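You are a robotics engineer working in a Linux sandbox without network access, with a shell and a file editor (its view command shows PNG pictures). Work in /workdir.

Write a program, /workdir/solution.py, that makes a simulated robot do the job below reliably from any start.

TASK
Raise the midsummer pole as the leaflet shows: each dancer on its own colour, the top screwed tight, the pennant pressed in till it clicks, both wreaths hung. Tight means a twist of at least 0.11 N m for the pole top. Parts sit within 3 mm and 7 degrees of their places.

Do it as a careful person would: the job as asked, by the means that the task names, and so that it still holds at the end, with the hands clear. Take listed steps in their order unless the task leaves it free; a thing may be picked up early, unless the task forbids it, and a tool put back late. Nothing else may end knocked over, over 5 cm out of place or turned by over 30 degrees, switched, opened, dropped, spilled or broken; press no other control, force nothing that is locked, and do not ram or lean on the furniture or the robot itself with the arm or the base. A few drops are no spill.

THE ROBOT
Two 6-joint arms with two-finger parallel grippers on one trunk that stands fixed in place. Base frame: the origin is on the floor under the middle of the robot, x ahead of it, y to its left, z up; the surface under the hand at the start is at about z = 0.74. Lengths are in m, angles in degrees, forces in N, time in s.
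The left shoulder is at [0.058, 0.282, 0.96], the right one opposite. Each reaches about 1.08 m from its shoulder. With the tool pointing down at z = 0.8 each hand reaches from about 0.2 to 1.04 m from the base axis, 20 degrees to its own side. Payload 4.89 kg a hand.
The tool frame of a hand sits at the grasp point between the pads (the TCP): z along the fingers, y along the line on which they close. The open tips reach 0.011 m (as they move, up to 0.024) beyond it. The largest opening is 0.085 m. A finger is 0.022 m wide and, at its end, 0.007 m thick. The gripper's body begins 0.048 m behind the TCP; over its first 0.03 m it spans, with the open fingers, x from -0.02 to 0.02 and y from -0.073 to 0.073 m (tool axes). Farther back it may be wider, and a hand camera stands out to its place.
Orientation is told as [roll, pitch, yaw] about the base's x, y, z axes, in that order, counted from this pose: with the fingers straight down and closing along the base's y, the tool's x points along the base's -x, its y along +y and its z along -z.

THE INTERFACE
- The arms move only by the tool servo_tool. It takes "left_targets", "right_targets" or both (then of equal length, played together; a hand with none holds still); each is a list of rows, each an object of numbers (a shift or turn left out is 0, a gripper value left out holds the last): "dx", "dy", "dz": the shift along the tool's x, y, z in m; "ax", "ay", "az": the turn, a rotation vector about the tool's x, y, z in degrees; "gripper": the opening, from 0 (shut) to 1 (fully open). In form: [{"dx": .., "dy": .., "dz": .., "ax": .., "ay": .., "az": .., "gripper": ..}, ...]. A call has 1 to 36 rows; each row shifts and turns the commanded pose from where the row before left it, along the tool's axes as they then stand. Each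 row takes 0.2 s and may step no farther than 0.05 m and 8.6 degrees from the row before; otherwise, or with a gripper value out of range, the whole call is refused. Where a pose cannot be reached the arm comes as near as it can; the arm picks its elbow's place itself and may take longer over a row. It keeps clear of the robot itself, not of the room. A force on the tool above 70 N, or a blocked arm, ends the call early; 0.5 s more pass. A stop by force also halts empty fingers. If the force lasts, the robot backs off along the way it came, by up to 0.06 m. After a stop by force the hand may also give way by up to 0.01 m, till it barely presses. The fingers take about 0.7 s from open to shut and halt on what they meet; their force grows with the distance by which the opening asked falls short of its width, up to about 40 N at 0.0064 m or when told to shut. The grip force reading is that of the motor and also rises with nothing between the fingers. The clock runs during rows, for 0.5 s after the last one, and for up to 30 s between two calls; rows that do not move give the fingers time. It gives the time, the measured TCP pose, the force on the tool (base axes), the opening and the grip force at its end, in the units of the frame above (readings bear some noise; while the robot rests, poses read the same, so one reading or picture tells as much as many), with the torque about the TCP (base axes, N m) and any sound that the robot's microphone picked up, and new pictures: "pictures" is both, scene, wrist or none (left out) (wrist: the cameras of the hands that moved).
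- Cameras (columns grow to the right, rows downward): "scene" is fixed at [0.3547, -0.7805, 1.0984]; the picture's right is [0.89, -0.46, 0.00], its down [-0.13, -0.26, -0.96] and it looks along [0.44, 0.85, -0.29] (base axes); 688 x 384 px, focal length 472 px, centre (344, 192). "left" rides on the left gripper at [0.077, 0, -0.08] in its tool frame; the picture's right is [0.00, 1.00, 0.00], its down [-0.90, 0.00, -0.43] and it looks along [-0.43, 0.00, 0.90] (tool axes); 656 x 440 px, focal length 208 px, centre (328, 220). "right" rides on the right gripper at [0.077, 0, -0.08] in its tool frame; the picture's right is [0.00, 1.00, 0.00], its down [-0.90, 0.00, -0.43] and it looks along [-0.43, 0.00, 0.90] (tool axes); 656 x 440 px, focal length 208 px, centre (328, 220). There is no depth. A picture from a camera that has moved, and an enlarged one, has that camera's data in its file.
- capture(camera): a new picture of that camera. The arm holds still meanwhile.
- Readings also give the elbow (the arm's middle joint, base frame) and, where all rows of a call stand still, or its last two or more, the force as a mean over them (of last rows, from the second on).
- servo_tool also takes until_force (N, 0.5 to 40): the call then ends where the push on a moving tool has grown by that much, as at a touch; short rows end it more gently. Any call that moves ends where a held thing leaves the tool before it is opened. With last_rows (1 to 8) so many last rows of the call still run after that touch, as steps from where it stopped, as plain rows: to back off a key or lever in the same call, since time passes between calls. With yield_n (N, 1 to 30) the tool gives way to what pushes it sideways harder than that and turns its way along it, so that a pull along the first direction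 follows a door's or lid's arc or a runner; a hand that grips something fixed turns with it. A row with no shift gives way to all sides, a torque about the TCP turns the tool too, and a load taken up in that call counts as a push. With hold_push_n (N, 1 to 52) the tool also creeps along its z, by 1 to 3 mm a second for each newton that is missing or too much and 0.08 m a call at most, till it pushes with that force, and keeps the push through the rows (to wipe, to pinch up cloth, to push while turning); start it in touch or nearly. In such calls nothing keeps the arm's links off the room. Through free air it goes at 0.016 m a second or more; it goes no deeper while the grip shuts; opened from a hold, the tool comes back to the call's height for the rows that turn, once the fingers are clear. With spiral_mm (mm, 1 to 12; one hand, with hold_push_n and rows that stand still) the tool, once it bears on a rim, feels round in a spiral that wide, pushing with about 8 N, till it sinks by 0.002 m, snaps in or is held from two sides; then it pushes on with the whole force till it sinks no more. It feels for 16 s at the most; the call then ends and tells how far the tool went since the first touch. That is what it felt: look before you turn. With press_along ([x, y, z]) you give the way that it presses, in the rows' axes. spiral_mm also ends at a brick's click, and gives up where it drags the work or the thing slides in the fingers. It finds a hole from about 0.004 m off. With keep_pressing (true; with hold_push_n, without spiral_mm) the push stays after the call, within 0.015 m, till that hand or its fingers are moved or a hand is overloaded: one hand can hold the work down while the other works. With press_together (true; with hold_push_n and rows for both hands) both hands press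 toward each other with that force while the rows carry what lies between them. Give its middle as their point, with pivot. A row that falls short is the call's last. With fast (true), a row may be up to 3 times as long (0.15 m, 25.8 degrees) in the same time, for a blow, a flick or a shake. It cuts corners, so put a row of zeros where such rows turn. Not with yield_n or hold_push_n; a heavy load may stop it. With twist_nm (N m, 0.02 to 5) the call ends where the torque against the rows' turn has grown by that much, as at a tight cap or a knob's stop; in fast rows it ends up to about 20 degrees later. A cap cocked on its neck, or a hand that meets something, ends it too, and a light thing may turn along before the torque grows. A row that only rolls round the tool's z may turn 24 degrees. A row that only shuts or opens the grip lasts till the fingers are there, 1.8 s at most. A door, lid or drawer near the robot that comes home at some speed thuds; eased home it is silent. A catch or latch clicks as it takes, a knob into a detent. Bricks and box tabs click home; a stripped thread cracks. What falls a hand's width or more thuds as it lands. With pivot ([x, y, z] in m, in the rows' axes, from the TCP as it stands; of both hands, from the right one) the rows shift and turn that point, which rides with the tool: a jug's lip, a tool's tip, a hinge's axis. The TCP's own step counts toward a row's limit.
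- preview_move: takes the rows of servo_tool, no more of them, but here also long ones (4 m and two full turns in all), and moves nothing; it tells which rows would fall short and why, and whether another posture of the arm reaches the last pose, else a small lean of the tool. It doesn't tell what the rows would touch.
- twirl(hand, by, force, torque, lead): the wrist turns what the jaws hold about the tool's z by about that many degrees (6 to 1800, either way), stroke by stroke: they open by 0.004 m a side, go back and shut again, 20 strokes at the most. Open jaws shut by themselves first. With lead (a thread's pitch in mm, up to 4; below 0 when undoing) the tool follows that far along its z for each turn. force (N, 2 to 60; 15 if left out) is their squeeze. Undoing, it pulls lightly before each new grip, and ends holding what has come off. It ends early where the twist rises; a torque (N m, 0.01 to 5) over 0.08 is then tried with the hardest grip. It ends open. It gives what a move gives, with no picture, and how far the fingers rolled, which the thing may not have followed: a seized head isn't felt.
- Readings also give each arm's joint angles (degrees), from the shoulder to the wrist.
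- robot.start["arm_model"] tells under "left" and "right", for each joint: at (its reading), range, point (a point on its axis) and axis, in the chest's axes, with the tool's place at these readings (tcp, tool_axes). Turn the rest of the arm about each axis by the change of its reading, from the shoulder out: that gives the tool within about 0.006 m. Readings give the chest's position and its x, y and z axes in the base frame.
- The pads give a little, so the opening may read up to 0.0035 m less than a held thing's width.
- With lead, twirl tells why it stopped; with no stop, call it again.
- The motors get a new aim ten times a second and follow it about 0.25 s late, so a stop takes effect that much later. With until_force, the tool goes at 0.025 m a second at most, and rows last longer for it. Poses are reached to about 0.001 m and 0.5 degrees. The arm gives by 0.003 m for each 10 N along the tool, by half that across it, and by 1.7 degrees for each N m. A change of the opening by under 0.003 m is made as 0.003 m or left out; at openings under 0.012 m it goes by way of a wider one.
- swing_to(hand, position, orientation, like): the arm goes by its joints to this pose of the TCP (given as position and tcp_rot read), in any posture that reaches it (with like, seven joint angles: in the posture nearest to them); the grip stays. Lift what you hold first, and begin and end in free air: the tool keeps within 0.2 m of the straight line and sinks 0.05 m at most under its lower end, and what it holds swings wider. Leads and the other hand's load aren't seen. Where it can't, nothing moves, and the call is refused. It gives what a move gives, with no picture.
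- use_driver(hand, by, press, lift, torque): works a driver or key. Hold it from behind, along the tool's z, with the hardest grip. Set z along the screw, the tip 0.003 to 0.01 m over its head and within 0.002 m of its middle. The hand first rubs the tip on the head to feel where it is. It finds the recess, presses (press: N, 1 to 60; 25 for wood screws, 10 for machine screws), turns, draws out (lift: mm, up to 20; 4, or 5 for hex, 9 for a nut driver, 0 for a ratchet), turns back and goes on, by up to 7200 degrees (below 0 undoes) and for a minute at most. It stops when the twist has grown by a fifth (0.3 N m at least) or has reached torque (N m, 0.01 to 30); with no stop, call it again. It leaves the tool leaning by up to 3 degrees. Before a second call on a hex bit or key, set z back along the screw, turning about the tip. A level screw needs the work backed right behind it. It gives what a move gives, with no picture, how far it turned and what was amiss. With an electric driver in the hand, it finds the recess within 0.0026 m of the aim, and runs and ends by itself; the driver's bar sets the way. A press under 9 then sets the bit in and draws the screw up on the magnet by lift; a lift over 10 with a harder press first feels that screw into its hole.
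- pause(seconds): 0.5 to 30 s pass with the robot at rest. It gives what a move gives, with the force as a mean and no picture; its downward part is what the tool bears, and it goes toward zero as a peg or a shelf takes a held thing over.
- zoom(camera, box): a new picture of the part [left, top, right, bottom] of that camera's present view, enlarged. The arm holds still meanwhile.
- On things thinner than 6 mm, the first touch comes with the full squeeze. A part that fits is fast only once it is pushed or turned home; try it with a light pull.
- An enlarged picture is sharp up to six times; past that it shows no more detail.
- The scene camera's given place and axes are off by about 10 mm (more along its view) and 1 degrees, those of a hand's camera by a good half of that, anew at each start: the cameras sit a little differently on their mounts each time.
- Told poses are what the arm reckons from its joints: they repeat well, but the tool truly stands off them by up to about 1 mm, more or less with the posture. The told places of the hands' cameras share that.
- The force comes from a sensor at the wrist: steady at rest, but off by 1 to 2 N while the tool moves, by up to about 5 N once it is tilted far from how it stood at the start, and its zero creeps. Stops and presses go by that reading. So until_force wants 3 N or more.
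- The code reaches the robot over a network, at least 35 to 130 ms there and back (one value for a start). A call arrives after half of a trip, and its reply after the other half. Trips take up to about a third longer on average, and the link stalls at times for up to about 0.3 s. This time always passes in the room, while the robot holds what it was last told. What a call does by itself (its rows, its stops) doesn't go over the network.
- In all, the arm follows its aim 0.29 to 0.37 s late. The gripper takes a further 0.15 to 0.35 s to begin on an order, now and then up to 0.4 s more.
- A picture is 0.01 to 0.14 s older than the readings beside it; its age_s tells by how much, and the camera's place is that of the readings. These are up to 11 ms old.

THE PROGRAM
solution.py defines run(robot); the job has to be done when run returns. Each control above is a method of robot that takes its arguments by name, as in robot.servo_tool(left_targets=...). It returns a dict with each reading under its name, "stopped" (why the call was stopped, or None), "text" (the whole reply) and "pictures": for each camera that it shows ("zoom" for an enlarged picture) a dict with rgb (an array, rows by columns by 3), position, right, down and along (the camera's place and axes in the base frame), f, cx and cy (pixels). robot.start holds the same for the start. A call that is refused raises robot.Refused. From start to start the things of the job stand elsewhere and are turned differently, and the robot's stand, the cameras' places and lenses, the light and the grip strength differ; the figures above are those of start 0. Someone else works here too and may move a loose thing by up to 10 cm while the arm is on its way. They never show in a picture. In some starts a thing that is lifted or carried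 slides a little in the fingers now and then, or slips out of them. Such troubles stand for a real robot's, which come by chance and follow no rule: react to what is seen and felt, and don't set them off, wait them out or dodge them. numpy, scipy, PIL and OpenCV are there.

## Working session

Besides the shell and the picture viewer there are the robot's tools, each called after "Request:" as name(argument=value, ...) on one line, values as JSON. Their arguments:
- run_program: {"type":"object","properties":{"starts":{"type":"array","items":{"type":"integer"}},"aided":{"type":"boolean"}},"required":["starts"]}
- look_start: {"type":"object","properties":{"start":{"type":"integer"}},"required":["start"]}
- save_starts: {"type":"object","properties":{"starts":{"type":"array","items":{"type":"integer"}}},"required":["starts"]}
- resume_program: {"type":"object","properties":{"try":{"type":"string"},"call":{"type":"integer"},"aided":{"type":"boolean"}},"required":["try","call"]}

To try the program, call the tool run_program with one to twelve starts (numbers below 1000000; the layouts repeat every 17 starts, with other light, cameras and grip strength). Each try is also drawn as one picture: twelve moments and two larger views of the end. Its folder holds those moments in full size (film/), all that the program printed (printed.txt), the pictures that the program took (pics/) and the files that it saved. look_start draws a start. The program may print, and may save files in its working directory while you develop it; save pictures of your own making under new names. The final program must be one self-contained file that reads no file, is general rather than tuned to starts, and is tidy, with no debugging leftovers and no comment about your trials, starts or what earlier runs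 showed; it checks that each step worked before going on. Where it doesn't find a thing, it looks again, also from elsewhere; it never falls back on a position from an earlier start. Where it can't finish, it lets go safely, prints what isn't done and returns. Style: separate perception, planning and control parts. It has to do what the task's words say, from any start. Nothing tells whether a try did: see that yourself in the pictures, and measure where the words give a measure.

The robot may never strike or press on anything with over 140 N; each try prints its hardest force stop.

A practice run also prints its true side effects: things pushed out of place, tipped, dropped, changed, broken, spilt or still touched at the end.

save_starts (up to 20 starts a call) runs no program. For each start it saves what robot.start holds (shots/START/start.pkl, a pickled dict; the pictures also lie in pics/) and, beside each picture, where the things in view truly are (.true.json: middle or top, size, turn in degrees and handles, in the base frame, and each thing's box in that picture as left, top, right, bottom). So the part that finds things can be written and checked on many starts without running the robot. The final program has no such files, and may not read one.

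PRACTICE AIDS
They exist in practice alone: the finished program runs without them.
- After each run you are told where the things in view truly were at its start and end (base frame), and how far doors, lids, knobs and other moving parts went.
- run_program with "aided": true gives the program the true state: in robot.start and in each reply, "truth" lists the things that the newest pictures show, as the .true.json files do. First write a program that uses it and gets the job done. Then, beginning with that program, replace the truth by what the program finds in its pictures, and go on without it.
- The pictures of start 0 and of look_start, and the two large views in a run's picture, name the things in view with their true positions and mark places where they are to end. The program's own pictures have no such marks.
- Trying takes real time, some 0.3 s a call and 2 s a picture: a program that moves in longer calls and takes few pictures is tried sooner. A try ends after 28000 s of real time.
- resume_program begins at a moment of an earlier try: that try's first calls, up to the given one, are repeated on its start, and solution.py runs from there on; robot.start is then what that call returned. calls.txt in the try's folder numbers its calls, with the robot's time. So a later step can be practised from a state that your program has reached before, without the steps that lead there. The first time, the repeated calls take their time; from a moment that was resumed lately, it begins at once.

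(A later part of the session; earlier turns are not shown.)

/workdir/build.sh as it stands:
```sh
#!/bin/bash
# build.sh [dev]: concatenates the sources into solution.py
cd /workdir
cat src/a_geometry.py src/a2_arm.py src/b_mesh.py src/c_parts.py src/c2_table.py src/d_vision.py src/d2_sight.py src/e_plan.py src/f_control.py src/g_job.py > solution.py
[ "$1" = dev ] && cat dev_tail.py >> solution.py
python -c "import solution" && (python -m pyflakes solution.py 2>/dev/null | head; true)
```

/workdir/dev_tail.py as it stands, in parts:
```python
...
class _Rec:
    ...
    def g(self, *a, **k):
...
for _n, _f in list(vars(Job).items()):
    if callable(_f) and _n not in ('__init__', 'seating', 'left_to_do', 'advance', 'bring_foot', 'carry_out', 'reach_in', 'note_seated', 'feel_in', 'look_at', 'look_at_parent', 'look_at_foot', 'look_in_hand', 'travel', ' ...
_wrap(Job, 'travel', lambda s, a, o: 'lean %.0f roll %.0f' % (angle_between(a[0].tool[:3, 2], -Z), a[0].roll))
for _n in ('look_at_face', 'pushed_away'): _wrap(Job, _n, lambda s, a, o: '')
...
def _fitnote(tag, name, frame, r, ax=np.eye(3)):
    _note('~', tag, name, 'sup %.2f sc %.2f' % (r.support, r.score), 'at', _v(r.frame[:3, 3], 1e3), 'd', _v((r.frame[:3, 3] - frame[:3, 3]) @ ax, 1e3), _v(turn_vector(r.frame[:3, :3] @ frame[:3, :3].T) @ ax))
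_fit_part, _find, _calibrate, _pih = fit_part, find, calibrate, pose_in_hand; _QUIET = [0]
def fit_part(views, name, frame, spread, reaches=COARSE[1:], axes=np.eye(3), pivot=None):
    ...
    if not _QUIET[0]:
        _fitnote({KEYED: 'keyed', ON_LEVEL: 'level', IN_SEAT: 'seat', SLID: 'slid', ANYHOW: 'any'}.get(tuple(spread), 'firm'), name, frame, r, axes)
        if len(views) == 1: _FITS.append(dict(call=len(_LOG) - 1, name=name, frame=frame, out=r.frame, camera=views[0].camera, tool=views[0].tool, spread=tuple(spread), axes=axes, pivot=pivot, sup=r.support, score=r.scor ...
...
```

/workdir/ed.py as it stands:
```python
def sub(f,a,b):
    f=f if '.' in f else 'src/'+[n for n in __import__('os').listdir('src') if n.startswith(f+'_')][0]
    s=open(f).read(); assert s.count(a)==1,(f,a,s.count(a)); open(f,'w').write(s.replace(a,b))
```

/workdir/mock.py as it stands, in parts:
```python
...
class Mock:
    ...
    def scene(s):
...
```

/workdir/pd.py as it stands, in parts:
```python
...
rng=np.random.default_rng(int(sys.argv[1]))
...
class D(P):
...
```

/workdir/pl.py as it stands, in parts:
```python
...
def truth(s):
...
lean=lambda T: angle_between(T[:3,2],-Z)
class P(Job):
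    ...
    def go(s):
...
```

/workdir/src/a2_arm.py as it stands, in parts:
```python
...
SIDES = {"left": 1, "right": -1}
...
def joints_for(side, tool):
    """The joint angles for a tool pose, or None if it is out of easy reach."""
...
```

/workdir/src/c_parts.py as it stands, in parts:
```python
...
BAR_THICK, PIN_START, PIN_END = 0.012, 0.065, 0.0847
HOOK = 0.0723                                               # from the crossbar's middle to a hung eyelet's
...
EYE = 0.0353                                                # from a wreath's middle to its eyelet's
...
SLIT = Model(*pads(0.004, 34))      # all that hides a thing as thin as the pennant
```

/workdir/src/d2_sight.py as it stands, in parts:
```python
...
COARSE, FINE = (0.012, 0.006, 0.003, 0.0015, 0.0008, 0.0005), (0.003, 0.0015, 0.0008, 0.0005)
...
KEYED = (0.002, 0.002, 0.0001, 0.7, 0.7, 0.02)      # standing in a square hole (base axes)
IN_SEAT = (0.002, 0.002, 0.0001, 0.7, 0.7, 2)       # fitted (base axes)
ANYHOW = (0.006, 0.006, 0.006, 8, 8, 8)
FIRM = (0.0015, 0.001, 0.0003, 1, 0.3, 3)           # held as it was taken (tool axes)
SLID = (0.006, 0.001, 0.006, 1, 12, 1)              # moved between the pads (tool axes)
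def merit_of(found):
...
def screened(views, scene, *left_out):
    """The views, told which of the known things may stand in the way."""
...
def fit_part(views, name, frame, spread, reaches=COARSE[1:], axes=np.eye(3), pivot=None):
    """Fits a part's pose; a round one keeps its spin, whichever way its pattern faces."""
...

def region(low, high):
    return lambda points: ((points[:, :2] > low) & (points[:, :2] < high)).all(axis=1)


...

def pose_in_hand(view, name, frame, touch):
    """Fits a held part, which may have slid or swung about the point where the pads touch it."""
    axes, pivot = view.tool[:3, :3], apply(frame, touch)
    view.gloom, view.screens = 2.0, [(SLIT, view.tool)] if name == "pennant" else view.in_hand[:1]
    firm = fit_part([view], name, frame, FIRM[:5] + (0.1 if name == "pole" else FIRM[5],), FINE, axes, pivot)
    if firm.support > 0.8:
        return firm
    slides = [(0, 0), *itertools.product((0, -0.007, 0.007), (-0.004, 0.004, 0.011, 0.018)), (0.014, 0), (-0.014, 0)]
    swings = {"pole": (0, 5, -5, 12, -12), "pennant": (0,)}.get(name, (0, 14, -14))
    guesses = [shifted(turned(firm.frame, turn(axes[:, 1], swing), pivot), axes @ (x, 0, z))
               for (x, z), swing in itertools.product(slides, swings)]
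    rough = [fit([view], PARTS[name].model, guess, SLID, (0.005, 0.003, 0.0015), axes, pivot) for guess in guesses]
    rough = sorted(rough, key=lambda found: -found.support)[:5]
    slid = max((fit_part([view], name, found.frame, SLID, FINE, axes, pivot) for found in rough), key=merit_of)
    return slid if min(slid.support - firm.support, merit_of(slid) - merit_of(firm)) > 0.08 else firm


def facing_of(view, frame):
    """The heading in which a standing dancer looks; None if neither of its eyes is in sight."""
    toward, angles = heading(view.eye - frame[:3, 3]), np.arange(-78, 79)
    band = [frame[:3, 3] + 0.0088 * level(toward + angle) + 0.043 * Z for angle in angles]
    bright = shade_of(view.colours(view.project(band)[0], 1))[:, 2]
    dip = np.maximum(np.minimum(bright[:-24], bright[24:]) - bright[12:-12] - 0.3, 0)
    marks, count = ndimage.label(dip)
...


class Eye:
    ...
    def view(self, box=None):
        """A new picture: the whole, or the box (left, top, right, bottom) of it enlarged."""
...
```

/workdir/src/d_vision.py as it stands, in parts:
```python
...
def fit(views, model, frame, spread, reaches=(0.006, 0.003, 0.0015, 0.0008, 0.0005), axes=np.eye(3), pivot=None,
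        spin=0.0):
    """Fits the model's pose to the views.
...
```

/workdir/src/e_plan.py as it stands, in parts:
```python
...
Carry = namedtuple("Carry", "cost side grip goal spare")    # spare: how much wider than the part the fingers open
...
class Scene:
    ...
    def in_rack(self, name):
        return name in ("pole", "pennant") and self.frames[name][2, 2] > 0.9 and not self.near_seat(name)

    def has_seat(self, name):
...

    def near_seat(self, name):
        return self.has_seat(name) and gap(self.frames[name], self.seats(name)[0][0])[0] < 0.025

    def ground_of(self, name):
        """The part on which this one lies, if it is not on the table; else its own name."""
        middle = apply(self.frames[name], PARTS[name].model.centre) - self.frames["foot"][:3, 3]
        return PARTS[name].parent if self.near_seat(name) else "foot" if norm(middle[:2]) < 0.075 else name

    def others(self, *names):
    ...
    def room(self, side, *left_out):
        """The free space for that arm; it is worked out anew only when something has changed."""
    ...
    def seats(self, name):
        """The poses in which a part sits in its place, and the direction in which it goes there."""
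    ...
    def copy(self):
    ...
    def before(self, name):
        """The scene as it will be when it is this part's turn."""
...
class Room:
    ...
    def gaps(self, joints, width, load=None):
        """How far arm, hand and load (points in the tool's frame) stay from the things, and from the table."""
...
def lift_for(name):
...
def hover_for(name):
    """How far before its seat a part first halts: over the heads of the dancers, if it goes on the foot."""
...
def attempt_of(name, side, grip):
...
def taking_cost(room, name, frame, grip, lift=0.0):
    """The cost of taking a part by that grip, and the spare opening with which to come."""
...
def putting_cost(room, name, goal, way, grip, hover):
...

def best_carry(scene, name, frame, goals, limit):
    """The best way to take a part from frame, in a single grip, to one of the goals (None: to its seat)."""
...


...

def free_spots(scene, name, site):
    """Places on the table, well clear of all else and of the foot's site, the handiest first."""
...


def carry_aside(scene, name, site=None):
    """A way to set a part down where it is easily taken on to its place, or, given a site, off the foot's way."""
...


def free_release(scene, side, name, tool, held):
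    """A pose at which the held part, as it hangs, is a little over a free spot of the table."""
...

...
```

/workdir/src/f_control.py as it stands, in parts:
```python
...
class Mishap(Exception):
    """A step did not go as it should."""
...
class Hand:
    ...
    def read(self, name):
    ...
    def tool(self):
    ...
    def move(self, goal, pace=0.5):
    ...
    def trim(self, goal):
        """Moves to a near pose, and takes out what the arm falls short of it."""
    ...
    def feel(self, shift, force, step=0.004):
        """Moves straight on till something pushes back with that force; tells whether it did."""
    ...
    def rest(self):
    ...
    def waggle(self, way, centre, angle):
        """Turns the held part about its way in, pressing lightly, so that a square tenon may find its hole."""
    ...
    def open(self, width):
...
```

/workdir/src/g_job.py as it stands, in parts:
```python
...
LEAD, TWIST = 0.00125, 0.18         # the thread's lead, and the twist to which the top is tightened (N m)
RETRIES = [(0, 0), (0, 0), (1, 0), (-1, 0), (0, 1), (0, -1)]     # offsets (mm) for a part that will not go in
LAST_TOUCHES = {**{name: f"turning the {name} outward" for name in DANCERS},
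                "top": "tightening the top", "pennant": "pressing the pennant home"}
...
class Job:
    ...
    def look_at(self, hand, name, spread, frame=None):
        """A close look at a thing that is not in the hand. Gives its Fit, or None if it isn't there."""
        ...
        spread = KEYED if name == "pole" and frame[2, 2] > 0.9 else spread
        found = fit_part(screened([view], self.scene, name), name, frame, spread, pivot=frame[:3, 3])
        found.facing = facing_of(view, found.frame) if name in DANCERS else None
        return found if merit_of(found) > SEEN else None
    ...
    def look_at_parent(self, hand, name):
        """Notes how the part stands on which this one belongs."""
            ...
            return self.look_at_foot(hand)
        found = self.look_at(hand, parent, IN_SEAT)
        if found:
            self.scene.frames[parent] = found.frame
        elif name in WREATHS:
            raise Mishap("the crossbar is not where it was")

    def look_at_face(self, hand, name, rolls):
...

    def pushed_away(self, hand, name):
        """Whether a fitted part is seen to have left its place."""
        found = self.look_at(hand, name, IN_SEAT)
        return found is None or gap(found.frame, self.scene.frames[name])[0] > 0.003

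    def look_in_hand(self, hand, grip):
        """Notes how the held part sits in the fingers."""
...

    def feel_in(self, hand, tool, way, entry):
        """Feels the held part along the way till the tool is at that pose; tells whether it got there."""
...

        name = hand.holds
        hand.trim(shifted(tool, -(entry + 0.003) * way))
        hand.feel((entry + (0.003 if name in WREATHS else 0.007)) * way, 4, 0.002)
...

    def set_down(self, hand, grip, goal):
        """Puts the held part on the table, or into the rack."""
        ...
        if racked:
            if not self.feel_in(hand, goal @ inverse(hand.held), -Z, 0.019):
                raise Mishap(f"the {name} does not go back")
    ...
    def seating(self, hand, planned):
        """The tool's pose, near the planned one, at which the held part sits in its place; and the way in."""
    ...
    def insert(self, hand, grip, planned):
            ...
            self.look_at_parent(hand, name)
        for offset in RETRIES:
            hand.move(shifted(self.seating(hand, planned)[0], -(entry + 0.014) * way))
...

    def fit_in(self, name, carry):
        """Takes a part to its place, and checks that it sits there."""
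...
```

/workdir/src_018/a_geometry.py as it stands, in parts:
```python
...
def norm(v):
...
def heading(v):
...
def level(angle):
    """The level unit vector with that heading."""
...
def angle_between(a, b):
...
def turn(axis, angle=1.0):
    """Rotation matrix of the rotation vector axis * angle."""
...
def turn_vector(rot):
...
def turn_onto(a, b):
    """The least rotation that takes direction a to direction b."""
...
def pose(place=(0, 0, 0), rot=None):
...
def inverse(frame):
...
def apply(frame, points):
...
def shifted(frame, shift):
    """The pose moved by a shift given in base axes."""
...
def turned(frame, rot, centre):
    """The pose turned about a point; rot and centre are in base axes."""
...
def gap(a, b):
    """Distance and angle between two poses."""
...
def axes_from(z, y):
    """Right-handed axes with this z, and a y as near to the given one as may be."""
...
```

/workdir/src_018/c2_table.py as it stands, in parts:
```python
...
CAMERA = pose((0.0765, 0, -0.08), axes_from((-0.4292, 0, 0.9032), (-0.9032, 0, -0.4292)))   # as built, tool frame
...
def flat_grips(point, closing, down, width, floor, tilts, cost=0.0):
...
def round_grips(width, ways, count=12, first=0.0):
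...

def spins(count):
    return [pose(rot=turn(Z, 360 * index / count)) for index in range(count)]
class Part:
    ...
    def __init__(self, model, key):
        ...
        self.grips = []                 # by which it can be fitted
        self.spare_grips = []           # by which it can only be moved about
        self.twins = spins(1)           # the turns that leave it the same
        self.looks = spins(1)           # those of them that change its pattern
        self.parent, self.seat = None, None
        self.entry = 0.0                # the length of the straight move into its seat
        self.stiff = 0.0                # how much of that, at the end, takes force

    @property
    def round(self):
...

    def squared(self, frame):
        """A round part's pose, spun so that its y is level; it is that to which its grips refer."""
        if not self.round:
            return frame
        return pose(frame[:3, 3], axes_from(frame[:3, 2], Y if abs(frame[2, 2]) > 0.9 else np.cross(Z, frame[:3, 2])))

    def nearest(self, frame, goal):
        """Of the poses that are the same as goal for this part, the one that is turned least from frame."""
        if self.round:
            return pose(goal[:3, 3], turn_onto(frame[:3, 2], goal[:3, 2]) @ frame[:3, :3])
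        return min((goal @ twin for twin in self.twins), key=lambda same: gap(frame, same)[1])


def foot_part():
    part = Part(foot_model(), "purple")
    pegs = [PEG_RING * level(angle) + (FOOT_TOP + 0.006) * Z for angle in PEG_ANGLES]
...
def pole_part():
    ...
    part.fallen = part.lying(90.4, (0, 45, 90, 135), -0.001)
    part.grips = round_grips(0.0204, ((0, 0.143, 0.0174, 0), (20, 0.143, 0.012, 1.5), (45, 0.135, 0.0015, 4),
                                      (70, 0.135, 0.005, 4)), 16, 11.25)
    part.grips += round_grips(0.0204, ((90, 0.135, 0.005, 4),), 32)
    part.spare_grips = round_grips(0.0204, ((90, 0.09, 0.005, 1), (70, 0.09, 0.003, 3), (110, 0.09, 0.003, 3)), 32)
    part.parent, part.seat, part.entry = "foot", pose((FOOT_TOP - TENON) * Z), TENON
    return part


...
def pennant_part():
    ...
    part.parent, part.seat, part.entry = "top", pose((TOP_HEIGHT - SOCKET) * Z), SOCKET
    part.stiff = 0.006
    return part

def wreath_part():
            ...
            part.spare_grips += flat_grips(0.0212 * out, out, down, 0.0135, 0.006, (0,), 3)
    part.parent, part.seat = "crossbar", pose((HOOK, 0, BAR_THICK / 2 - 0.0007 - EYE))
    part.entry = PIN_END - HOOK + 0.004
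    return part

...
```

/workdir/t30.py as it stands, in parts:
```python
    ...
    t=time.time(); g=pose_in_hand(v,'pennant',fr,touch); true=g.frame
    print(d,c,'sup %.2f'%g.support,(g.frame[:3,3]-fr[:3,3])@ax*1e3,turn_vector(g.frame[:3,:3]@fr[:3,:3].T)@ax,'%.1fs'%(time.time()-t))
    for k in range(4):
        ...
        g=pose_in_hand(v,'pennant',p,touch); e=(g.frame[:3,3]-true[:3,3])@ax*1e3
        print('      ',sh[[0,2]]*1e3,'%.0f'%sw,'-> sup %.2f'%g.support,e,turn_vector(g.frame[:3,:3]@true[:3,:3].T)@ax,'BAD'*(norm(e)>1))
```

```bash
cd /workdir; python - <<'EOF'
from ed import sub
s=open('src/d2_sight.py').read()
a=s.index('def pose_in_hand'); b=s.index('def facing_of')
s=s[:a]+'''def pose_in_hand(view, name, frame, touch):
    """Fits a held part, which may have slid or swung about the point where the pads touch it."""
    def worth(found):
        return found.proof + 0.5 * found.support - 6 * norm(apply(found.frame, touch) - pivot)

    axes, pivot, thin = view.tool[:3, :3], apply(frame, touch), name == "pennant"
    view.gloom, view.screens = 2.0, [(SLIT, view.tool)] if thin else view.in_hand[:1]
    spread = FIRM[:5] + (0.1 if name == "pole" else FIRM[5],)
    firm = max((fit_part([view], name, frame @ pose(rot=turn(Z, twist)), spread, FINE, axes, pivot)
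                for twist in ((0, 5, -5, 10, -10) if thin else (0,))), key=worth)
    if firm.support > 0.8 and firm.proof > (0.87 if thin else 0.72):
        return firm
    slides = [(0, 0), *itertools.product((0, -0.007, 0.007), (-0.004, 0.004, 0.011, 0.018)), (0.014, 0), (-0.014, 0)]
    swings = (0, 5, -5, 12, -12) if name in ("pole", "pennant") else (0, 14, -14)
    guesses = [shifted(turned(firm.frame, turn(axes[:, 1], swing), pivot), axes @ (x, 0, z))
               for (x, z), swing in itertools.product(slides, swings)]
    rough = [fit([view], PARTS[name].model, guess, SLID, (0.005, 0.003, 0.0015), axes, pivot) for guess in guesses]
    slid = max((fit_part([view], name, found.frame, SLID, FINE, axes, pivot) for found in sorted(rough, key=worth)[-6:]),
               key=worth)
    return slid if slid.support > 0.6 and worth(slid) - worth(firm) > 0.1 else firm


'''+s[b:]
open('src/d2_sight.py','w').write(s)
EOF
export OMP_NUM_THREADS=1 OPENBLAS_NUM_THREADS=1; sed -i "s/'sup %.2f'%g.support/'sup %.2f %.2f'%(g.support,g.proof)/; s/'-> sup %.2f'%g.support/'-> sup %.2f %.2f'%(g.support,g.proof)/" t30.py; python t30.py
```

```text
018_start29 448 sup 0.91 0.94 [-0.36  0.05 -0.1 ] [ 0.2  -0.1  -0.14] 0.2s
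       [ 0.25 -5.3 ] 0 -> sup 0.94 0.95 [ 0.28  0.06 -0.27] [ 0.02 -0.14  0.21] 
       [0.21 0.13] 0 -> sup 0.95 0.96 [-0.05  0.12  0.04] [ 0.05 -0.11  0.27] 
       [ 2.61 -0.71] -3 -> sup 0.90 0.93 [ 0.32  0.1  -0.31] [-0.02 -0.13  0.19] 
       [-2.53  0.16] 0 -> sup 0.92 0.94 [ 0.25  0.02 -0.24] [ 0.06 -0.15  0.19] 
018_start29 463 sup 0.31 0.45 [ 0.09  0.3  -0.01] [0.3  0.01 4.72] 2.1s
       [-4.65 -7.66] -0 -> sup 0.20 0.30 [-4.47  0.16 -7.65] [ 0.06  0.03 -9.99] BAD
       [-1.46  0.63] -0 -> sup 0.27 0.26 [-1.7   0.21  0.62] [-0.06 -0.02  0.49] BAD
       [ 0.82 -3.77] -1 -> sup 0.35 0.54 [ 1.77 -0.29 -3.75] [-0.25 -0.46  0.54] BAD
       [ 2.73 -1.29] 1 -> sup 0.34 0.28 [ 4.17  0.15 -1.29] [ 0.05  1.4  -0.32] BAD
018_start33 492 sup 0.72 0.78 [-0.73 -0.17  2.22] [-0.18  3.95 -4.15] 1.9s
       [ 1.81 -4.16] -0 -> sup 0.78 0.79 [ 0.72  0.06 -1.34] [ 0.2  -0.96 -0.21] BAD
       [-1.84 -1.14] 0 -> sup 0.78 0.78 [ 0.73  0.05 -1.36] [ 0.25 -0.93 -0.16] BAD
       [-2.02 -4.11] -1 -> sup 0.22 0.29 [-2.02 -0.44 -4.08] [-0.11 -0.65 -3.73] BAD
       [ 1.08 -2.75] 1 -> sup 0.79 0.80 [-0.11 -0.02  0.22] [0.21 0.27 0.27] 
018_start19 449 sup 0.98 0.98 [-0.14 -0.04 -0.11] [-0.11 -0.04  0.02] 0.2s
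       [-1.31  0.89] 0 -> sup 0.97 0.97 [ 0.29  0.04 -0.26] [-0.01  0.01 -0.  ] 
       [ 2.99 -2.28] 0 -> sup 0.97 0.97 [ 0.29  0.04 -0.27] [-0.01  0.01  0.  ] 
       [ 2.69 -4.62] 1 -> sup 0.98 0.98 [ 0.28  0.04 -0.25] [-0.04 -0.01 -0.04] 
       [-0.63 -5.73] 8 -> sup 0.97 0.97 [ 0.3   0.04 -0.28] [0.03 0.02 0.05] 
018_start19 460 sup 0.91 0.88 [ 0.49 -0.04  0.1 ] [-0.09  0.06  3.58] 0.2s
       [3.6  0.33] 0 -> sup 1.00 1.00 [ 0.58  0.06 -0.95] [-0.07  1.51  0.05] BAD
       [-2.42  0.76] 0 -> sup 0.98 0.98 [ 0.61  0.06 -1.01] [-0.1   1.6   0.03] BAD
       [-2.58 -6.5 ] 2 -> sup 1.00 1.00 [ 0.61  0.06 -1.01] [-0.11  1.59  0.02] BAD
       [ 1.39 -5.69] -3 -> sup 1.00 1.00 [-5.04 -0.3   6.91] [  0.02 -15.43  -1.28] BAD
018_start24 454 sup 0.96 0.97 [-0.29  0.24 -0.09] [-0.29 -0.02 -0.15] 0.2s
       [-0.87 -6.01] 0 -> sup 0.35 0.23 [-0.8  -0.11 -6.01] [-0.04 -0.   -4.7 ] BAD
       [-0.99 -5.01] -0 -> sup 0.29 0.28 [-1.03 -0.05 -5.01] [-0.05 -0.    4.9 ] BAD
       [3.17 1.42] 3 -> sup 0.95 0.95 [ 0.17  0.03 -0.17] [-0.04  0.03 -0.01] 
       [-4.41 -1.71] 3 -> sup 0.93 0.95 [ 0.17  0.03 -0.17] [-0.06  0.04 -0.04] 
018_start24 465 sup 0.89 0.92 [ 1.07  0.23 -1.04] [-0.17  1.87 -0.02] 2.1s
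       [2.01 1.55] 0 -> sup 0.90 0.92 [ 0.01  0.   -0.01] [-0.06  0.01 -0.06] 
       [-2.64  1.49] 0 -> sup 0.90 0.92 [ 0.01 -0.   -0.01] [-0.01  0.   -0.01] 
       [ 0.1  -3.03] 1 -> sup 0.93 0.95 [-0.01 -0.    0.01] [ 0.07 -0.01  0.06] 
       [-1.27 -3.85] -4 -> sup 0.90 0.92 [-0.01  0.    0.01] [-0.05 -0.01 -0.06] 
017_start0 468 sup 0.99 0.98 [-0.11 -0.26 -0.75] [-0.17 -0.58 -0.39] 2.1s
       [-2.56  1.32] 0 -> sup 0.99 0.98 [ 0. -0. -0.] [ 0.  0. -0.] 
       [2.59 1.27] 0 -> sup 0.99 0.98 [ 0.01 -0.   -0.  ] [-0. -0. -0.] 
       [-0.57  0.64] -2 -> sup 0.99 0.98 [ 0.  0. -0.] [-0. -0. -0.] 
       [-1.47 -6.51] 4 -> sup 1.00 1.00 [ 0. -0. -0.] [ 0. -0. -0.] 
018_start27 429 sup 0.98 0.97 [-0.09  0.19 -0.1 ] [ 0.2  -0.09 -0.21] 0.2s
       [0.32 0.22] -0 -> sup 1.00 1.00 [-0.02 -0.01  0.11] [ 0.12 -0.12  0.13] 
       [-2.8   0.02] 0 -> sup 1.00 1.00 [ 0.26 -0.04 -0.16] [ 0.15 -0.16  0.19] 
       [-0.33 -2.61] 3 -> sup 1.00 1.00 [ 0.33 -0.04 -0.26] [ 0.08 -0.05  0.1 ] 
       [-2.56 -7.59] 2 -> sup 0.28 0.24 [-1.13 -0.16 -7.65] [-0.3   2.44 -9.93] BAD
018_start31 424 sup 0.95 0.93 [-0.03 -0.09 -0.09] [ 0.03 -0.04  0.13] 0.2s
       [-4.5  -7.72] -0 -> sup 0.96 0.96 [ 0.36  0.02 -0.41] [0.02 0.15 0.05] 
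       [ 0.22 -0.42] 0 -> sup 0.93 0.93 [ 0.38  0.02 -0.4 ] [-0.02  0.04  0.  ] 
       [ 1.39 -7.34] 6 -> sup 0.97 0.97 [ 0.33  0.02 -0.39] [-0.03  0.14 -0.01] 
       [ 1.45 -4.56] 5 -> sup 0.96 0.96 [ 0.34  0.02 -0.4 ] [-0.01  0.15  0.01] 
017_start4 372 sup 0.98 0.98 [-0.27  0.23 -0.09] [ 0.   -0.05  0.01] 0.2s
       [ 1.58 -2.38] 0 -> sup 0.99 0.99 [ 0.15  0.01 -0.15] [-0.   -0.    0.03] 
       [-2.85  0.88] -0 -> sup 0.99 0.99 [ 0.14  0.01 -0.15] [ 0.01 -0.    0.04] 
       [-2.85 -2.14] -2 -> sup 0.99 0.99 [ 0.15  0.01 -0.15] [0.01 0.   0.04] 
       [-2.06 -2.4 ] 1 -> sup 0.99 0.99 [ 0.14  0.01 -0.15] [-0.   -0.    0.03] 
017_start6 334 sup 1.00 1.00 [-0.29 -0.21 -0.05] [-0.23 -0.05 -0.87] 0.2s
       [0.72 0.18] -0 -> sup 1.00 1.00 [ 0.19  0.02 -0.33] [-0.04 -0.6  -0.01] 
       [ 2.08 -4.31] 0 -> sup 1.00 1.00 [ 0.25 -0.   -0.42] [-0.04 -0.5  -0.05] 
       [-4.73  0.48] 1 -> sup 0.99 0.97 [ 0.18  0.01 -0.31] [-0.03 -0.63 -0.01] 
       [0.85 1.1 ] 2 -> sup 0.99 0.97 [ 0.18  0.02 -0.31] [-0.03 -0.64 -0.01] 
```

```bash
cd /workdir; python - <<'EOF'
from ed import sub
sub('d2','turned(firm.frame, turn(axes[:, 1], swing), pivot)','turned(frame, turn(axes[:, 1], swing), pivot)')
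EOF
cat > t32.py <<'EOF'
from vf import *
for d in sorted(glob.glob('runs/018_start*')):
    R=Run(d.split('/')[1])
    for f in R.fits:
        if f['name']=='crossbar' and f['spread']==IN_SEAT and f['tool'][2,2]>-.5:
            v=R.of(f); v.gloom=.6
            a=fit_part([v],'crossbar',f['frame'],IN_SEAT,pivot=f['frame'][:3,3])
            b=fit_part([v],'crossbar',f['frame'],(.005,.005,.0001,1,1,6),COARSE,pivot=f['frame'][:3,3])
            print(d[5:],f['call']+1,v.side[0],*['| %.2f %.2f %.2f %s %s'%(g.support,g.proof,g.score,(g.frame[:3,3]-f['frame'][:3,3])[:2]*1e3,turn_vector(g.frame[:3,:3]@f['frame'][:3,:3].T).round(1)) for g in (a,b)])
EOF
export OMP_NUM_THREADS=1 OPENBLAS_NUM_THREADS=1; python t32.py
```

```text
018_start19 502 l | 0.88 0.78 0.69 [ 0.02 -0.96] [ 0.6 -0.   1.2] | 0.88 0.78 0.69 [ 0.   -0.94] [ 0.7 -0.   1.2]
018_start19 508 l | 0.67 0.65 0.70 [-0.2  0.2] [-0.1 -0.  -0.2] | 0.67 0.65 0.70 [-0.19  0.18] [-0.2 -0.  -0.1]
018_start19 526 l | 0.94 0.93 0.82 [-0.25  0.31] [-0.1 -0.4 -0.1] | 0.94 0.93 0.82 [-0.24  0.3 ] [-0.1 -0.8 -0.2]
018_start19 531 l | 0.90 0.88 0.76 [-0.18 -0.23] [-0.  -0.1 -0.1] | 0.88 0.86 0.76 [-0.18 -0.31] [-0.1 -0.1 -0. ]
018_start24 505 l | 0.76 0.68 0.68 [-0.13  0.  ] [-0.2  0.1  1.3] | 0.77 0.68 0.68 [-0.13 -0.18] [-0.3  0.1  1.5]
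018_start24 511 l | 0.79 0.76 0.68 [-0.52 -0.31] [-0.3 -0.   0.5] | 0.80 0.78 0.68 [-0.55 -0.33] [-0.3 -0.1  0.6]
018_start24 531 l | 0.87 0.80 0.84 [-1.67 -1.52] [ 0.6 -0.3 -1.9] | 0.89 0.83 0.84 [-1.67 -1.5 ] [ 0.6 -0.5 -2. ]
018_start24 540 l | 0.89 0.83 0.85 [-0.08  0.5 ] [ 0.1 -0.1  0.2] | 0.89 0.83 0.85 [-0.08  0.53] [ 0.1 -0.1  0.2]
018_start24 550 l | 0.84 0.82 0.85 [-0.31  0.3 ] [ 0. -0.  0.] | 0.84 0.82 0.85 [-0.31  0.31] [ 0. -0.  0.]
018_start24 557 l | 0.55 0.31 0.76 [-0.66  0.08] [-0.4  0.  -2.3] | 0.63 0.40 0.77 [-1.03  0.53] [-0.4  0.1 -2.7]
018_start24 564 l | 0.86 0.82 0.77 [1.61 1.89] [-0.1  0.   3.7] | 0.85 0.81 0.77 [1.63 1.88] [-0.1 -0.   3.8]
018_start27 473 l | 0.66 0.57 0.73 [ 0.41 -1.7 ] [ 0.4 -0.  -0.6] | 0.68 0.64 0.73 [ 0.54 -1.62] [ 0.5 -0.2 -0.7]
018_start27 479 l | 0.73 0.68 0.70 [-0.03  0.43] [ 0.1  0.  -0. ] | 0.70 0.72 0.71 [0.06 0.85] [ 0.3 -0.1 -0.3]
018_start27 514 l | 0.82 0.75 0.80 [2.16 1.74] [-0.6  0.2 -0.5] | 0.86 0.78 0.80 [2.18 1.76] [-0.6  0.3 -0.4]
018_start27 517 l | 0.80 0.71 0.73 [-0.33 -0.08] [-0.   0.1 -0.2] | 0.82 0.72 0.73 [-0.34 -0.1 ] [-0.1  0.1 -0.2]
018_start29 506 l | 0.83 0.76 0.69 [-0.75 -0.02] [ 0.2 -0.1  0.7] | 0.82 0.71 0.70 [-0.72 -0.03] [ 0.1 -0.1  0.7]
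018_start29 512 l | 0.82 0.76 0.69 [0.5  0.31] [ 0.2 -0.  -0.1] | 0.81 0.74 0.69 [0.51 0.32] [ 0.2 -0.  -0.1]
018_start29 532 r | 0.86 0.83 0.81 [0.28 0.62] [-0.4  0.2  0.4] | 0.91 0.90 0.81 [0.3  0.76] [-0.5  0.2  0.6]
018_start29 538 r | 0.88 0.86 0.76 [0.17 0.04] [-0.1  0.1  0.1] | 0.88 0.80 0.76 [0.13 0.04] [-0.4  0.1  0.4]
018_start31 469 l | 0.80 0.81 0.71 [-3.24  1.86] [-1.1 -0.1  0.4] | 0.94 0.92 0.71 [-3.3  1.9] [-1.1 -0.1  0.5]
018_start31 480 l | 0.92 0.90 0.72 [-0.55 -0.35] [-0.2 -0.1  1. ] | 0.88 0.89 0.72 [-0.58 -0.57] [-0.2 -0.1  1.1]
018_start31 491 l | 0.87 0.90 0.73 [0.37 0.08] [ 0.1  0.  -0.1] | 0.87 0.91 0.73 [0.41 0.08] [ 0.1 -0.  -0.1]
018_start31 498 l | 0.83 0.86 0.73 [ 0.44 -0.48] [0.1 0.1 0.3] | 0.97 0.93 0.74 [ 0.57 -0.51] [ 0.1 -0.3  0.5]
018_start31 506 l | 0.85 0.86 0.72 [-0.85  0.19] [-0.3 -0.   0.3] | 0.85 0.86 0.73 [-0.87  0.19] [-0.3 -0.   0.3]
018_start31 512 l | 0.13 0.10 0.30 [ 0.81 -0.35] [0.2 0.  0.9] | 0.78 0.62 0.65 [6.59 4.71] [-0.3  0.2 -3.3]
018_start31 516 l | 0.86 0.85 0.72 [-0.22  0.13] [-0.3 -0.  -4. ] | 0.97 0.96 0.72 [-0.16  0.54] [-0.1 -0.1 -4.3]
018_start31 565 l | 0.83 0.70 0.68 [ 1.26 -1.9 ] [0.3 0.2 2.4] | 0.85 0.75 0.68 [ 1.26 -1.92] [0.3 0.2 2.4]
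018_start31 575 l | 0.92 0.82 0.70 [ 0.14 -0.1 ] [-0.   0.   0.2] | 0.91 0.81 0.70 [ 0.14 -0.1 ] [-0.   0.   0.2]
018_start31 582 l | 0.92 0.85 0.71 [-0.42 -0.07] [-0.1  0.   0.1] | 0.92 0.85 0.71 [-0.43 -0.07] [-0.1  0.1  0.1]
018_start31 588 l | 0.07 0.11 0.35 [-1.13 -0.  ] [ 0.  -0.   0.2] | 0.18 0.15 0.42 [ 1.28 -1.4 ] [0.3 0.1 4.5]
018_start31 592 l | 0.12 0.07 0.02 [-1.54  0.11] [-0.2 -0.  -1.1] | 0.14 0.10 0.03 [-2.99  0.44] [ 0.  -0.   1.5]
018_start31 641 l | 0.83 0.69 0.70 [-0.3   0.73] [ 0.1  0.  -0.7] | 0.84 0.70 0.70 [-0.29  0.77] [ 0.1  0.1 -0.7]
018_start31 651 l | 0.79 0.69 0.70 [0.26 0.01] [-0.1  0.1  0.2] | 0.79 0.69 0.70 [0.25 0.  ] [-0.1  0.1  0.2]
018_start31 662 l | 0.71 0.66 0.71 [-0.4   0.05] [-0.1  0.1  0.1] | 0.73 0.66 0.71 [-0.41  0.05] [-0.1  0.1  0.1]
018_start31 672 l | 0.84 0.72 0.71 [0.05 0.08] [ 0.1  0.1 -0.1] | 0.84 0.72 0.70 [0.04 0.1 ] [ 0.1  0.2 -0.1]
018_start31 682 l | 0.79 0.68 0.71 [ 0.09 -0.35] [ 0.  0. -0.] | 0.78 0.67 0.71 [ 0.09 -0.37] [ 0.   0.1 -0. ]
018_start31 689 l | 0.76 0.65 0.71 [-0.18  0.1 ] [ 0.  -0.  -0.2] | 0.77 0.66 0.71 [-0.18  0.14] [ 0.  -0.  -0.3]
018_start31 692 l | 0.80 0.73 0.67 [ 0.17 -0.01] [0.2 0.  0.2] | 0.70 0.65 0.67 [ 0.15 -0.02] [0.2 0.1 0.3]
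018_start31 726 l | 0.84 0.72 0.81 [ 0.77 -0.2 ] [ 0.8 -0.2 -0.1] | 0.88 0.78 0.81 [0.83 0.01] [ 0.9 -0.4 -0.4]
018_start31 729 l | 0.96 0.89 0.73 [-0.57 -0.07] [ 0.2 -0.2 -0.5] | 0.96 0.89 0.73 [-0.53 -0.07] [ 0.2 -0.4 -0.6]
```

```bash
cd /workdir; python - <<'EOF'
from ed import sub
sub('c2','BAR_THICK / 2 - 0.0007 - EYE','BAR_THICK / 2 - EYE')
sub('d2','''ANYHOW = (0.006''','''SHAKEN = (0.005, 0.005, 0.0001, 0.7, 0.7, 6)       # fitted, on a foot that may have been pushed (base axes)
ANYHOW = (0.006''')
sub('d2','''def region(low, high):''','''def fit_nearby(views, name, frame, spread):
    """Fits a part's pose, starting from places round the given one as well if that proves poor."""
    found = fit_part(views, name, frame, spread, pivot=frame[:3, 3])
    if found.proof < 0.5 and spread[0] > 0.004:
        starts = [shifted(frame, 0.007 * level(angle)) for angle in range(0, 360, 60)]
        best = max((fit_part(views, name, start, spread, COARSE, pivot=start[:3, 3]) for start in starts),
                   key=lambda other: merit_of(other) + other.proof)
        return best if best.proof > 0.5 and merit_of(best) > merit_of(found) + 0.1 else found
    return found


def region(low, high):''')
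sub('g','''        found = fit_part(screened([view], self.scene, name), name, frame, spread, pivot=frame[:3, 3])
''','''        found = fit_nearby(screened([view], self.scene, name), name, frame, spread)
''')
sub('g','''        found = self.look_at(hand, parent, IN_SEAT)
        if found:
            self.scene.frames[parent] = found.frame
        elif name in WREATHS:
            raise Mishap("the crossbar is not where it was")
''','''        found = self.look_at(hand, parent, SHAKEN if name in WREATHS else IN_SEAT)
        if name in WREATHS and not (found and found.proof > 0.5):
            raise Mishap("the crossbar is not where it was")
        if found:
            self.scene.frames[parent] = found.frame
''')
sub('g','''    def pushed_away(self, hand, name):
        """Whether a fitted part is seen to have left its place."""
        found = self.look_at(hand, name, IN_SEAT)
        return found is None or gap(found.frame, self.scene.frames[name])[0] > 0.003
''','''    def crossbar_gave_way(self, hand, way):
        """Whether the crossbar is seen to have been pushed along that way."""
        found = self.look_at(hand, "crossbar", SHAKEN)
        return not (found and found.proof > 0.45 and (found.frame - self.scene.frames["crossbar"])[:3, 3] @ way < 0.002)
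''')
s=open('src/g_job.py').read()
a=s.index('    def feel_in'); b=s.index('    def set_down')
s=s[:a]+'''    def feel_in(self, hand, tool, way, entry, spiral=True):
        """Feels the held part along the way till it bears, with the tool at that pose; tells whether it got there."""
        def short():
            return (tool[:3, 3] - hand.tool[:3, 3]) @ way

        hand.trim(shifted(tool, -(entry + 0.003) * way))
        bears = hand.feel((entry + 0.008) * way, 4, 0.002)
        for angle in (4, -8, 12, -16, 8) if hand.holds in ("pole", "crossbar") else ():
            if short() > 0.003:
                hand.waggle(way, (hand.tool @ hand.held)[:3, 3], angle)
        if short() > 0.003 and spiral:
            hand.spiral(way)
        if bears and short() <= 0.003:
            return True
        hand.move(shifted(hand.aim, -(entry + 0.014 - short()) * way), 0.25)
        return False

    def slip_on(self, hand, tool, way, entry):
        """Slips an eyelet over its pin, in two stages; tells whether it went on.

        The pole gives way to less force than can be felt, so it is watched."""
        hand.trim(shifted(tool, -(entry + 0.003) * way))
        for stage in (0.011, entry - 0.008):
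            stopped = hand.feel(stage * way, 4, 0.002)
            hand.rest()
            if stopped or self.crossbar_gave_way(hand, way):
                hand.move(shifted(tool, -(entry + 0.014) * way), 0.15)
                return False
        hand.move(shifted(hand.aim, -0.003 * Z), 0.25)
        return True

'''+s[b:]
a=s.index('        for offset in RETRIES:'); b=s.index('    def fit_in')
s=s[:a]+'''        for count, offset in enumerate(RETRIES):
            hand.move(shifted(self.seating(hand, planned)[0], -(entry + 0.014) * way))
            if count % 4 == 3:
                hand.held = taken
            self.look_in_hand(hand, grip)
            if name != "crossbar":
                self.look_at_parent(hand, name)
            tool, way = self.seating(hand, planned)
            sight = (tool @ hand.held)[:3, 3] + EYE * Z * (name in WREATHS) - (tool @ CAMERA)[:3, 3]
            tool = shifted(tool, axes_from(way, sight)[:, [1, 0]] @ offset * PARTS[name].play - stiff * way)
            spiral = name != "pennant" and (name != "top" or count % 4 == 3)
            if (self.slip_on(hand, tool, way, entry) if name in WREATHS
                    else self.feel_in(hand, tool, way, entry - stiff, spiral)):
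                return
        hand.move(shifted(tool, -hover_for(name) * way), 0.25)
        raise Mishap(f"the {name} does not go in")

'''+s[b:]
open('src/g_job.py','w').write(s)
sub('g','''        name = hand.holds
        entry, stiff =''','''        name, taken = hand.holds, hand.held
        entry, stiff =''')
sub('g','''        if name in WREATHS:
            hand.move(shifted(hand.aim, -0.0025 * Z), 0.25)
''','')
sub('g','''RETRIES = [(0, 0), (0, 0), (1, 0), (-1, 0), (0, 1), (0, -1)]     # offsets (mm) for a part that will not go in
''','''# Offsets, in steps of its play, for a part that will not go in: along the line of sight, and across it.
RETRIES = [(0, 0), (-1, 0), (1, 0), (0, 0), (0, 1), (0, -1), (-2, 0), (2, 0), (-1, 1), (1, -1), (1, 1), (-1, -1)]
''')
sub('c2','''        self.stiff = 0.0                # how much of that, at the end, takes force
''','''        self.stiff = 0.0                # how much of that, at the end, takes force
        self.play = 0.0014              # about how far off it may be and still go in
''')
sub('c2','''    part.stiff = 0.006
''','''    part.stiff, part.play = 0.006, 0.0011
''')
sub('c2','''    part.entry = PIN_END - HOOK + 0.004
''','''    part.entry, part.play = PIN_END - HOOK + 0.004, 0.002
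''')
sub('g','''            if not self.feel_in(hand, goal @ inverse(hand.held), -Z, 0.019):''','''            if not self.feel_in(hand, goal @ inverse(hand.held), -Z, 0.019):''')
s=open('dev_tail.py').read().replace('pushed_away','crossbar_gave_way').replace("'feel_in', ","'feel_in', 'slip_on', ").replace("{KEYED: 'keyed',","{SHAKEN: 'shaken', KEYED: 'keyed',").replace("'sup %.2f sc %.2f' % (r.support, r.score), 'at'","'sup %.2f/%.2f sc %.2f' % (r.support, r.proof, r.score), 'at'")
open('dev_tail.py','w').write(s)
EOF
./build.sh dev; export OMP_NUM_THREADS=1 OPENBLAS_NUM_THREADS=1; python pd.py 1 6 pole
```

```text
pole 8 at756,-107 FAIL no hand can bring the pole to its place
pole 8 at748,-111 FAIL no hand can bring the pole to its place
pole 7 at830,-168 FAIL no hand can bring the pole to its place
pole 8 at758,-111 FAIL no hand can bring the pole to its place
pole 2 at858,-244 FAIL no hand can bring the pole to its place
pole 16 at760,-159 FAIL no hand can bring the pole to its place
```

```bash
cd /workdir; cat > t33.py <<'EOF'
import sys; sys.argv=['x','1','0']
exec(open('pd.py').read())
import collections
for i in range(3):
    l=int(rng.integers(17)); d=D(truth(l)); d.target,d.dropped='pole',False
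    try: d.go()
    except Done: pass
    sc=d.scene; name='pole'; part=PARTS[name]; fr=sc.frames[name]; goals,way=sc.seats(name)
    print(l,d.out,'axis',fr[:3,2],'x',fr[:3,0],'centre',apply(fr,part.model.centre),'foot',sc.frames['foot'][:3,3],heading(sc.frames['foot'][:3,0]))
    for side in SIDES:
        taking=sc.room(side,name,sc.ground_of(name)); putting=sc.room(side,name,'foot')
        for g in part.grips:
            T=fr@g.tool
            if T[2,2]<-.8:
                c=taking_cost(taking,name,fr,g,lift_for(name))[0]; j=joints_for(side,T)
                if c<np.inf or T[2,2]<-.99:
                    print(' ',side,'lean %.0f'%lean(T),'tilt %.0f'%angle_between(g.tool[:3,2],-Z),'take %.1f'%c,None if j is None else np.round(taking.gaps(j,g.width),3),[('%.0f'%heading((q@g.tool)[:3,2]),'%.1f'%(q@g.tool)[2,0],'%.1f'%putting_cost(putting,name,q,way,g,hover_for(name)),None if joints_for(side,q@g.tool) is None else np.round(putting.gaps(joints_for(side,q@g.tool),g.width),3)) for q in goals if (q@g.tool)[0,2]>-.2])
EOF
export OMP_NUM_THREADS=1 OPENBLAS_NUM_THREADS=1; python t33.py 2>&1 | cut -c1-220 | head -90
```

```text
8 ['at756,-107', 'FAIL no hand can bring the pole to its place'] axis [ 0.99446072  0.1048768  -0.00698126] x [-6.94275832e-03 -7.32190084e-04 -9.99975631e-01] centre [ 0.75642257 -0.10721611  0.75065957] foot [ 0.73 -0.
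  left lean 0 tilt 90 take 1.9 [0.011 0.005] [('-90', '1.0', 'inf', None), ('90', '1.0', 'inf', None)]
  left lean 0 tilt 90 take 1.5 [0.011 0.005] [('-90', '-1.0', 'inf', None), ('90', '-1.0', 'inf', None)]
  right lean 0 tilt 90 take inf None [('-90', '1.0', 'inf', None), ('90', '1.0', 'inf', None)]
  right lean 0 tilt 90 take 1.2 [0.011 0.005] [('-90', '-1.0', 'inf', None), ('90', '-1.0', 'inf', None)]
  right lean 11 tilt 90 take 1.0 [0.012 0.002] [('-79', '-1.0', 'inf', None), ('101', '-1.0', 'inf', None)]
8 ['at748,-111', 'FAIL no hand can bring the pole to its place'] axis [ 0.98616219  0.16563635 -0.00698126] x [-0.00688482 -0.00115638 -0.99997563] centre [ 0.74808248 -0.11100714  0.75065957] foot [ 0.73 -0.01  0.74] -9
  left lean 0 tilt 90 take 4.6 [0.003 0.005] [('-90', '1.0', 'inf', None), ('90', '1.0', 'inf', None)]
  left lean 0 tilt 90 take 4.2 [0.003 0.005] [('-90', '-1.0', 'inf', None), ('90', '-1.0', 'inf', None)]
  right lean 0 tilt 90 take inf None [('-90', '1.0', 'inf', None), ('90', '1.0', 'inf', None)]
  right lean 0 tilt 90 take 4.1 [0.003 0.005] [('-90', '-1.0', 'inf', None), ('90', '-1.0', 'inf', None)]
  right lean 11 tilt 90 take 2.4 [0.008 0.002] [('-79', '-1.0', 'inf', None), ('101', '-1.0', 'inf', None)]
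7 ['at830,-168', 'FAIL no hand can bring the pole to its place'] axis [ 0.99993464 -0.00905441 -0.00698126] x [-6.98097411e-03  6.32127523e-05 -9.99975631e-01] centre [ 0.83033902 -0.16752779  0.75065957] foot [ 0.74 -0.
  left lean 0 tilt 90 take inf None [('-90', '1.0', 'inf', None), ('90', '1.0', 'inf', None)]
  left lean 0 tilt 90 take inf None [('-90', '-1.0', 'inf', None), ('90', '-1.0', 'inf', None)]
  right lean 0 tilt 90 take inf None [('-90', '1.0', 'inf', None), ('90', '1.0', 'inf', None)]
  right lean 0 tilt 90 take inf [-0.001  0.005] [('-90', '-1.0', 'inf', None), ('90', '-1.0', 'inf', None)]
```

```bash
cd /workdir; python - <<'EOF'
from ed import sub
# ---- parts
sub('c2','''        self.spare_grips = []           # by which it can only be moved about
''','''        self.spare_grips = []           # by which it can only be moved about
        self.lying_grips = None         # both kinds, for when it lies on its side: they refer to its levelled pose
''')
sub('c2','''    def squared(self, frame):
        """A round part's pose, spun so that its y is level; it is that to which its grips refer."""
        if not self.round:
            return frame
        return pose(frame[:3, 3], axes_from(frame[:3, 2], Y if abs(frame[2, 2]) > 0.9 else np.cross(Z, frame[:3, 2])))

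    def nearest(self, frame, goal):
        """Of the poses that are the same as goal for this part, the one that is turned least from frame."""
        if self.round:
            return''','''    def squared(self, frame):
        """The pose to which the grips refer: that of a round part is levelled."""
        return levelled(frame) if self.round else frame

    def grips_for(self, frame):
        """The grips for fitting, and the spare ones, for the part at that pose."""
        if self.lying_grips is None or frame[2, 2] > 0.7:
            return self.grips, self.spare_grips
        spin = inverse(frame) @ levelled(frame)
        return [[grip._replace(tool=spin @ grip.tool) for grip in grips] for grips in self.lying_grips]

    def nearest(self, frame, goal, any_spin=False):
        """Of the poses that are the same as goal for this part, the one that is turned least from frame."""
        if self.round or any_spin:
            return''')
sub('c2','''def spins(count):''','''def levelled(frame):
    """The pose spun about its own z, so that its y is level."""
    return pose(frame[:3, 3], axes_from(frame[:3, 2], Y if abs(frame[2, 2]) > 0.9 else np.cross(Z, frame[:3, 2])))


def spins(count):''')
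sub('c2','''    part.grips = round_grips(0.0204, ((0, 0.143, 0.0174, 0), (20, 0.143, 0.012, 1.5), (45, 0.135, 0.0015, 4),
                                      (70, 0.135, 0.005, 4)), 16, 11.25)
    part.grips += round_grips(0.0204, ((90, 0.135, 0.005, 4),), 32)
    part.spare_grips = round_grips(0.0204, ((90, 0.09, 0.005, 1), (70, 0.09, 0.003, 3), (110, 0.09, 0.003, 3)), 32)
''','''    part.grips = round_grips(0.0204, ((0, 0.143, 0.0174, 0), (20, 0.143, 0.012, 1.5), (45, 0.135, 0.0015, 4),
                                      (70, 0.135, 0.005, 4)), 16, 11.25)
    part.lying_grips = [[grip for height, cost in places
                         for grip in flat_grips(height * Z, Y, X, 0.0204, 0.0095, tilts, cost)]
                        for places, tilts in ((((0.135, 0), (0.11, 1)), (0, 15, 30, 40, 48)),
                                              (((0.09, 0), (0.06, 1.5), (0.12, 1.5), (0.15, 3)), (0, 20, -20)))]
''')
# ---- planning
s=open('src/e_plan.py').read()
a=s.index('def best_carry'); b=s.index('def free_spots')
s=s[:a]+'''def best_carry(scene, name, frame, goals, limit, way=None):
    """The best way to take a part from frame, in a single grip, to one of the goals.

    Given the way into them, they are its seats; else they are on the table."""
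    part, seated, best = PARTS[name], way is not None, None
    grips, spare_grips = part.grips_for(frame)
    grips, hover, way = (grips, hover_for(name), way) if seated else (grips + spare_grips, 0.025, -Z)
    for side in SIDES:
        taking = scene.room(side, name, scene.ground_of(name, frame))
        putting = scene.room(side, name, part.parent if seated else name)
        across = max(0.0, -2.0 * SIDES[side] * (frame[1, 3] + goals[0][1, 3]))
        for grip in sorted(grips, key=lambda grip: grip.cost):
            if grip.cost + across >= limit:
                break
            cost, spare = taking_cost(taking, name, frame, grip, lift_for(name))
            cost += grip.cost + across + 1.5 * scene.failures.count(attempt_of(name, side, grip))
            for goal in goals:
                if cost < limit:
                    total = cost + putting_cost(putting, name, goal, way, grip, hover) + gap(frame, goal)[1] / 400
                    if total < limit:
                        best, limit = Carry(total, side, grip, goal, spare), total
    return best


def carry_home(scene, name, frame=None, limit=12.0):
    """The best way to take a part to its place in a single grip, when its turn has come.

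    A pennant that lies flat is stood in the top any way round, to be taken anew from above."""
    scene = scene.before(name)
    frame = scene.frames[name] if frame is None else frame
    seats, way = scene.seats(name)
    if name == "pennant" and frame[2, 2] < 0.5:
        seats = [seats[0] @ spin for spin in spins(24)]
    return best_carry(scene, name, frame, seats, limit, way)


'''+s[b:]
a=s.index('def carry_aside'); b=s.index('def free_release')
s=s[:a]+'''def placings(part, frame, spot):
    """The ways to set a part down on a spot, each as a list of poses that are the same for it."""
    choices = [[pose(spot) @ resting(part.model) @ twin for twin in part.twins]] * part.round
    if frame[2, 2] < 0.9 or not part.round:
        rest = min((turn_onto(frame[2, :3], rest[2, :3]) for rest in part.rests(frame)),
                   key=lambda rot: norm(turn_vector(rot)))
        choices += [[pose(spot) @ spin @ resting(part.model, frame[:3, :3] @ rest.T)] for spin in spins(12)]
    return choices


def carry_aside(scene, name, site=None, twice=False):
    """A way to set a part down where it is easily taken on to its place, or, given a site, off the foot's way.

    With twice, it may have to be set down once more on its way."""
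    def onward(first, limit):
        if site is not None:
            return first
        if not twice:
            return carry_home(scene, name, first.goal, limit)
        then = scene.copy()
        then.frames[name] = part.squared(first.goal)
        return best_carry(then, name, then.frames[name], placings(part, first.goal, spot)[0], limit)

    part, frame, best = PARTS[name], scene.frames[name], None
    if scene.in_rack(name) or twice and not part.round:
        return None
    for rank, spot in enumerate(free_spots(scene, name, scene.frames["foot"][:3, 3] if site is None else site)[:6]):
        for goals in placings(part, frame, spot):
            limit = (best.cost if best else 16.0 + 4 * twice) - 0.5 * rank
            first = best_carry(scene, name, frame, goals, limit)
            then = first and onward(first, limit - first.cost)
            if then:
                best = first._replace(cost=first.cost + then.cost + 0.5 * rank)
    return best


'''+s[b:]
s=s.replace('''    def near_seat(self, name):
        return self.has_seat(name) and gap(self.frames[name], self.seats(name)[0][0])[0] < 0.025

    def ground_of(self, name):
        """The part on which this one lies, if it is not on the table; else its own name."""
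        middle = apply(self.frames[name], PARTS[name].model.centre) - self.frames["foot"][:3, 3]
        return PARTS[name].parent if self.near_seat(name) else "foot" if norm(middle[:2]) < 0.075 else name
''','''    def near_seat(self, name, frame):
        return self.has_seat(name) and gap(frame, self.seats(name)[0][0])[0] < 0.025 and frame[2, 2] > 0.9

    def ground_of(self, name, frame):
        """The part on which this one lies at that pose, if it is not on the table; else its own name."""
        middle = apply(frame, PARTS[name].model.centre) - self.frames["foot"][:3, 3]
        return PARTS[name].parent if self.near_seat(name, frame) else name
''').replace('''self.frames[name][2, 2] > 0.9 and not self.near_seat(name)''','''self.frames[name][2, 2] > 0.9 and not self.near_seat(name, self.frames[name])''')
open('src/e_plan.py','w').write(s)
EOF
grep -n "ground_of\|near_seat" src/*.py
```

```text
src/e_plan.py:59:        return name in ("pole", "pennant") and self.frames[name][2, 2] > 0.9 and not self.near_seat(name, self.frames[name])
src/e_plan.py:64:    def near_seat(self, name, frame):
src/e_plan.py:67:    def ground_of(self, name, frame):
src/e_plan.py:70:        return PARTS[name].parent if self.near_seat(name, frame) else name
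src/e_plan.py:287:        taking = scene.room(side, name, scene.ground_of(name, frame))
```

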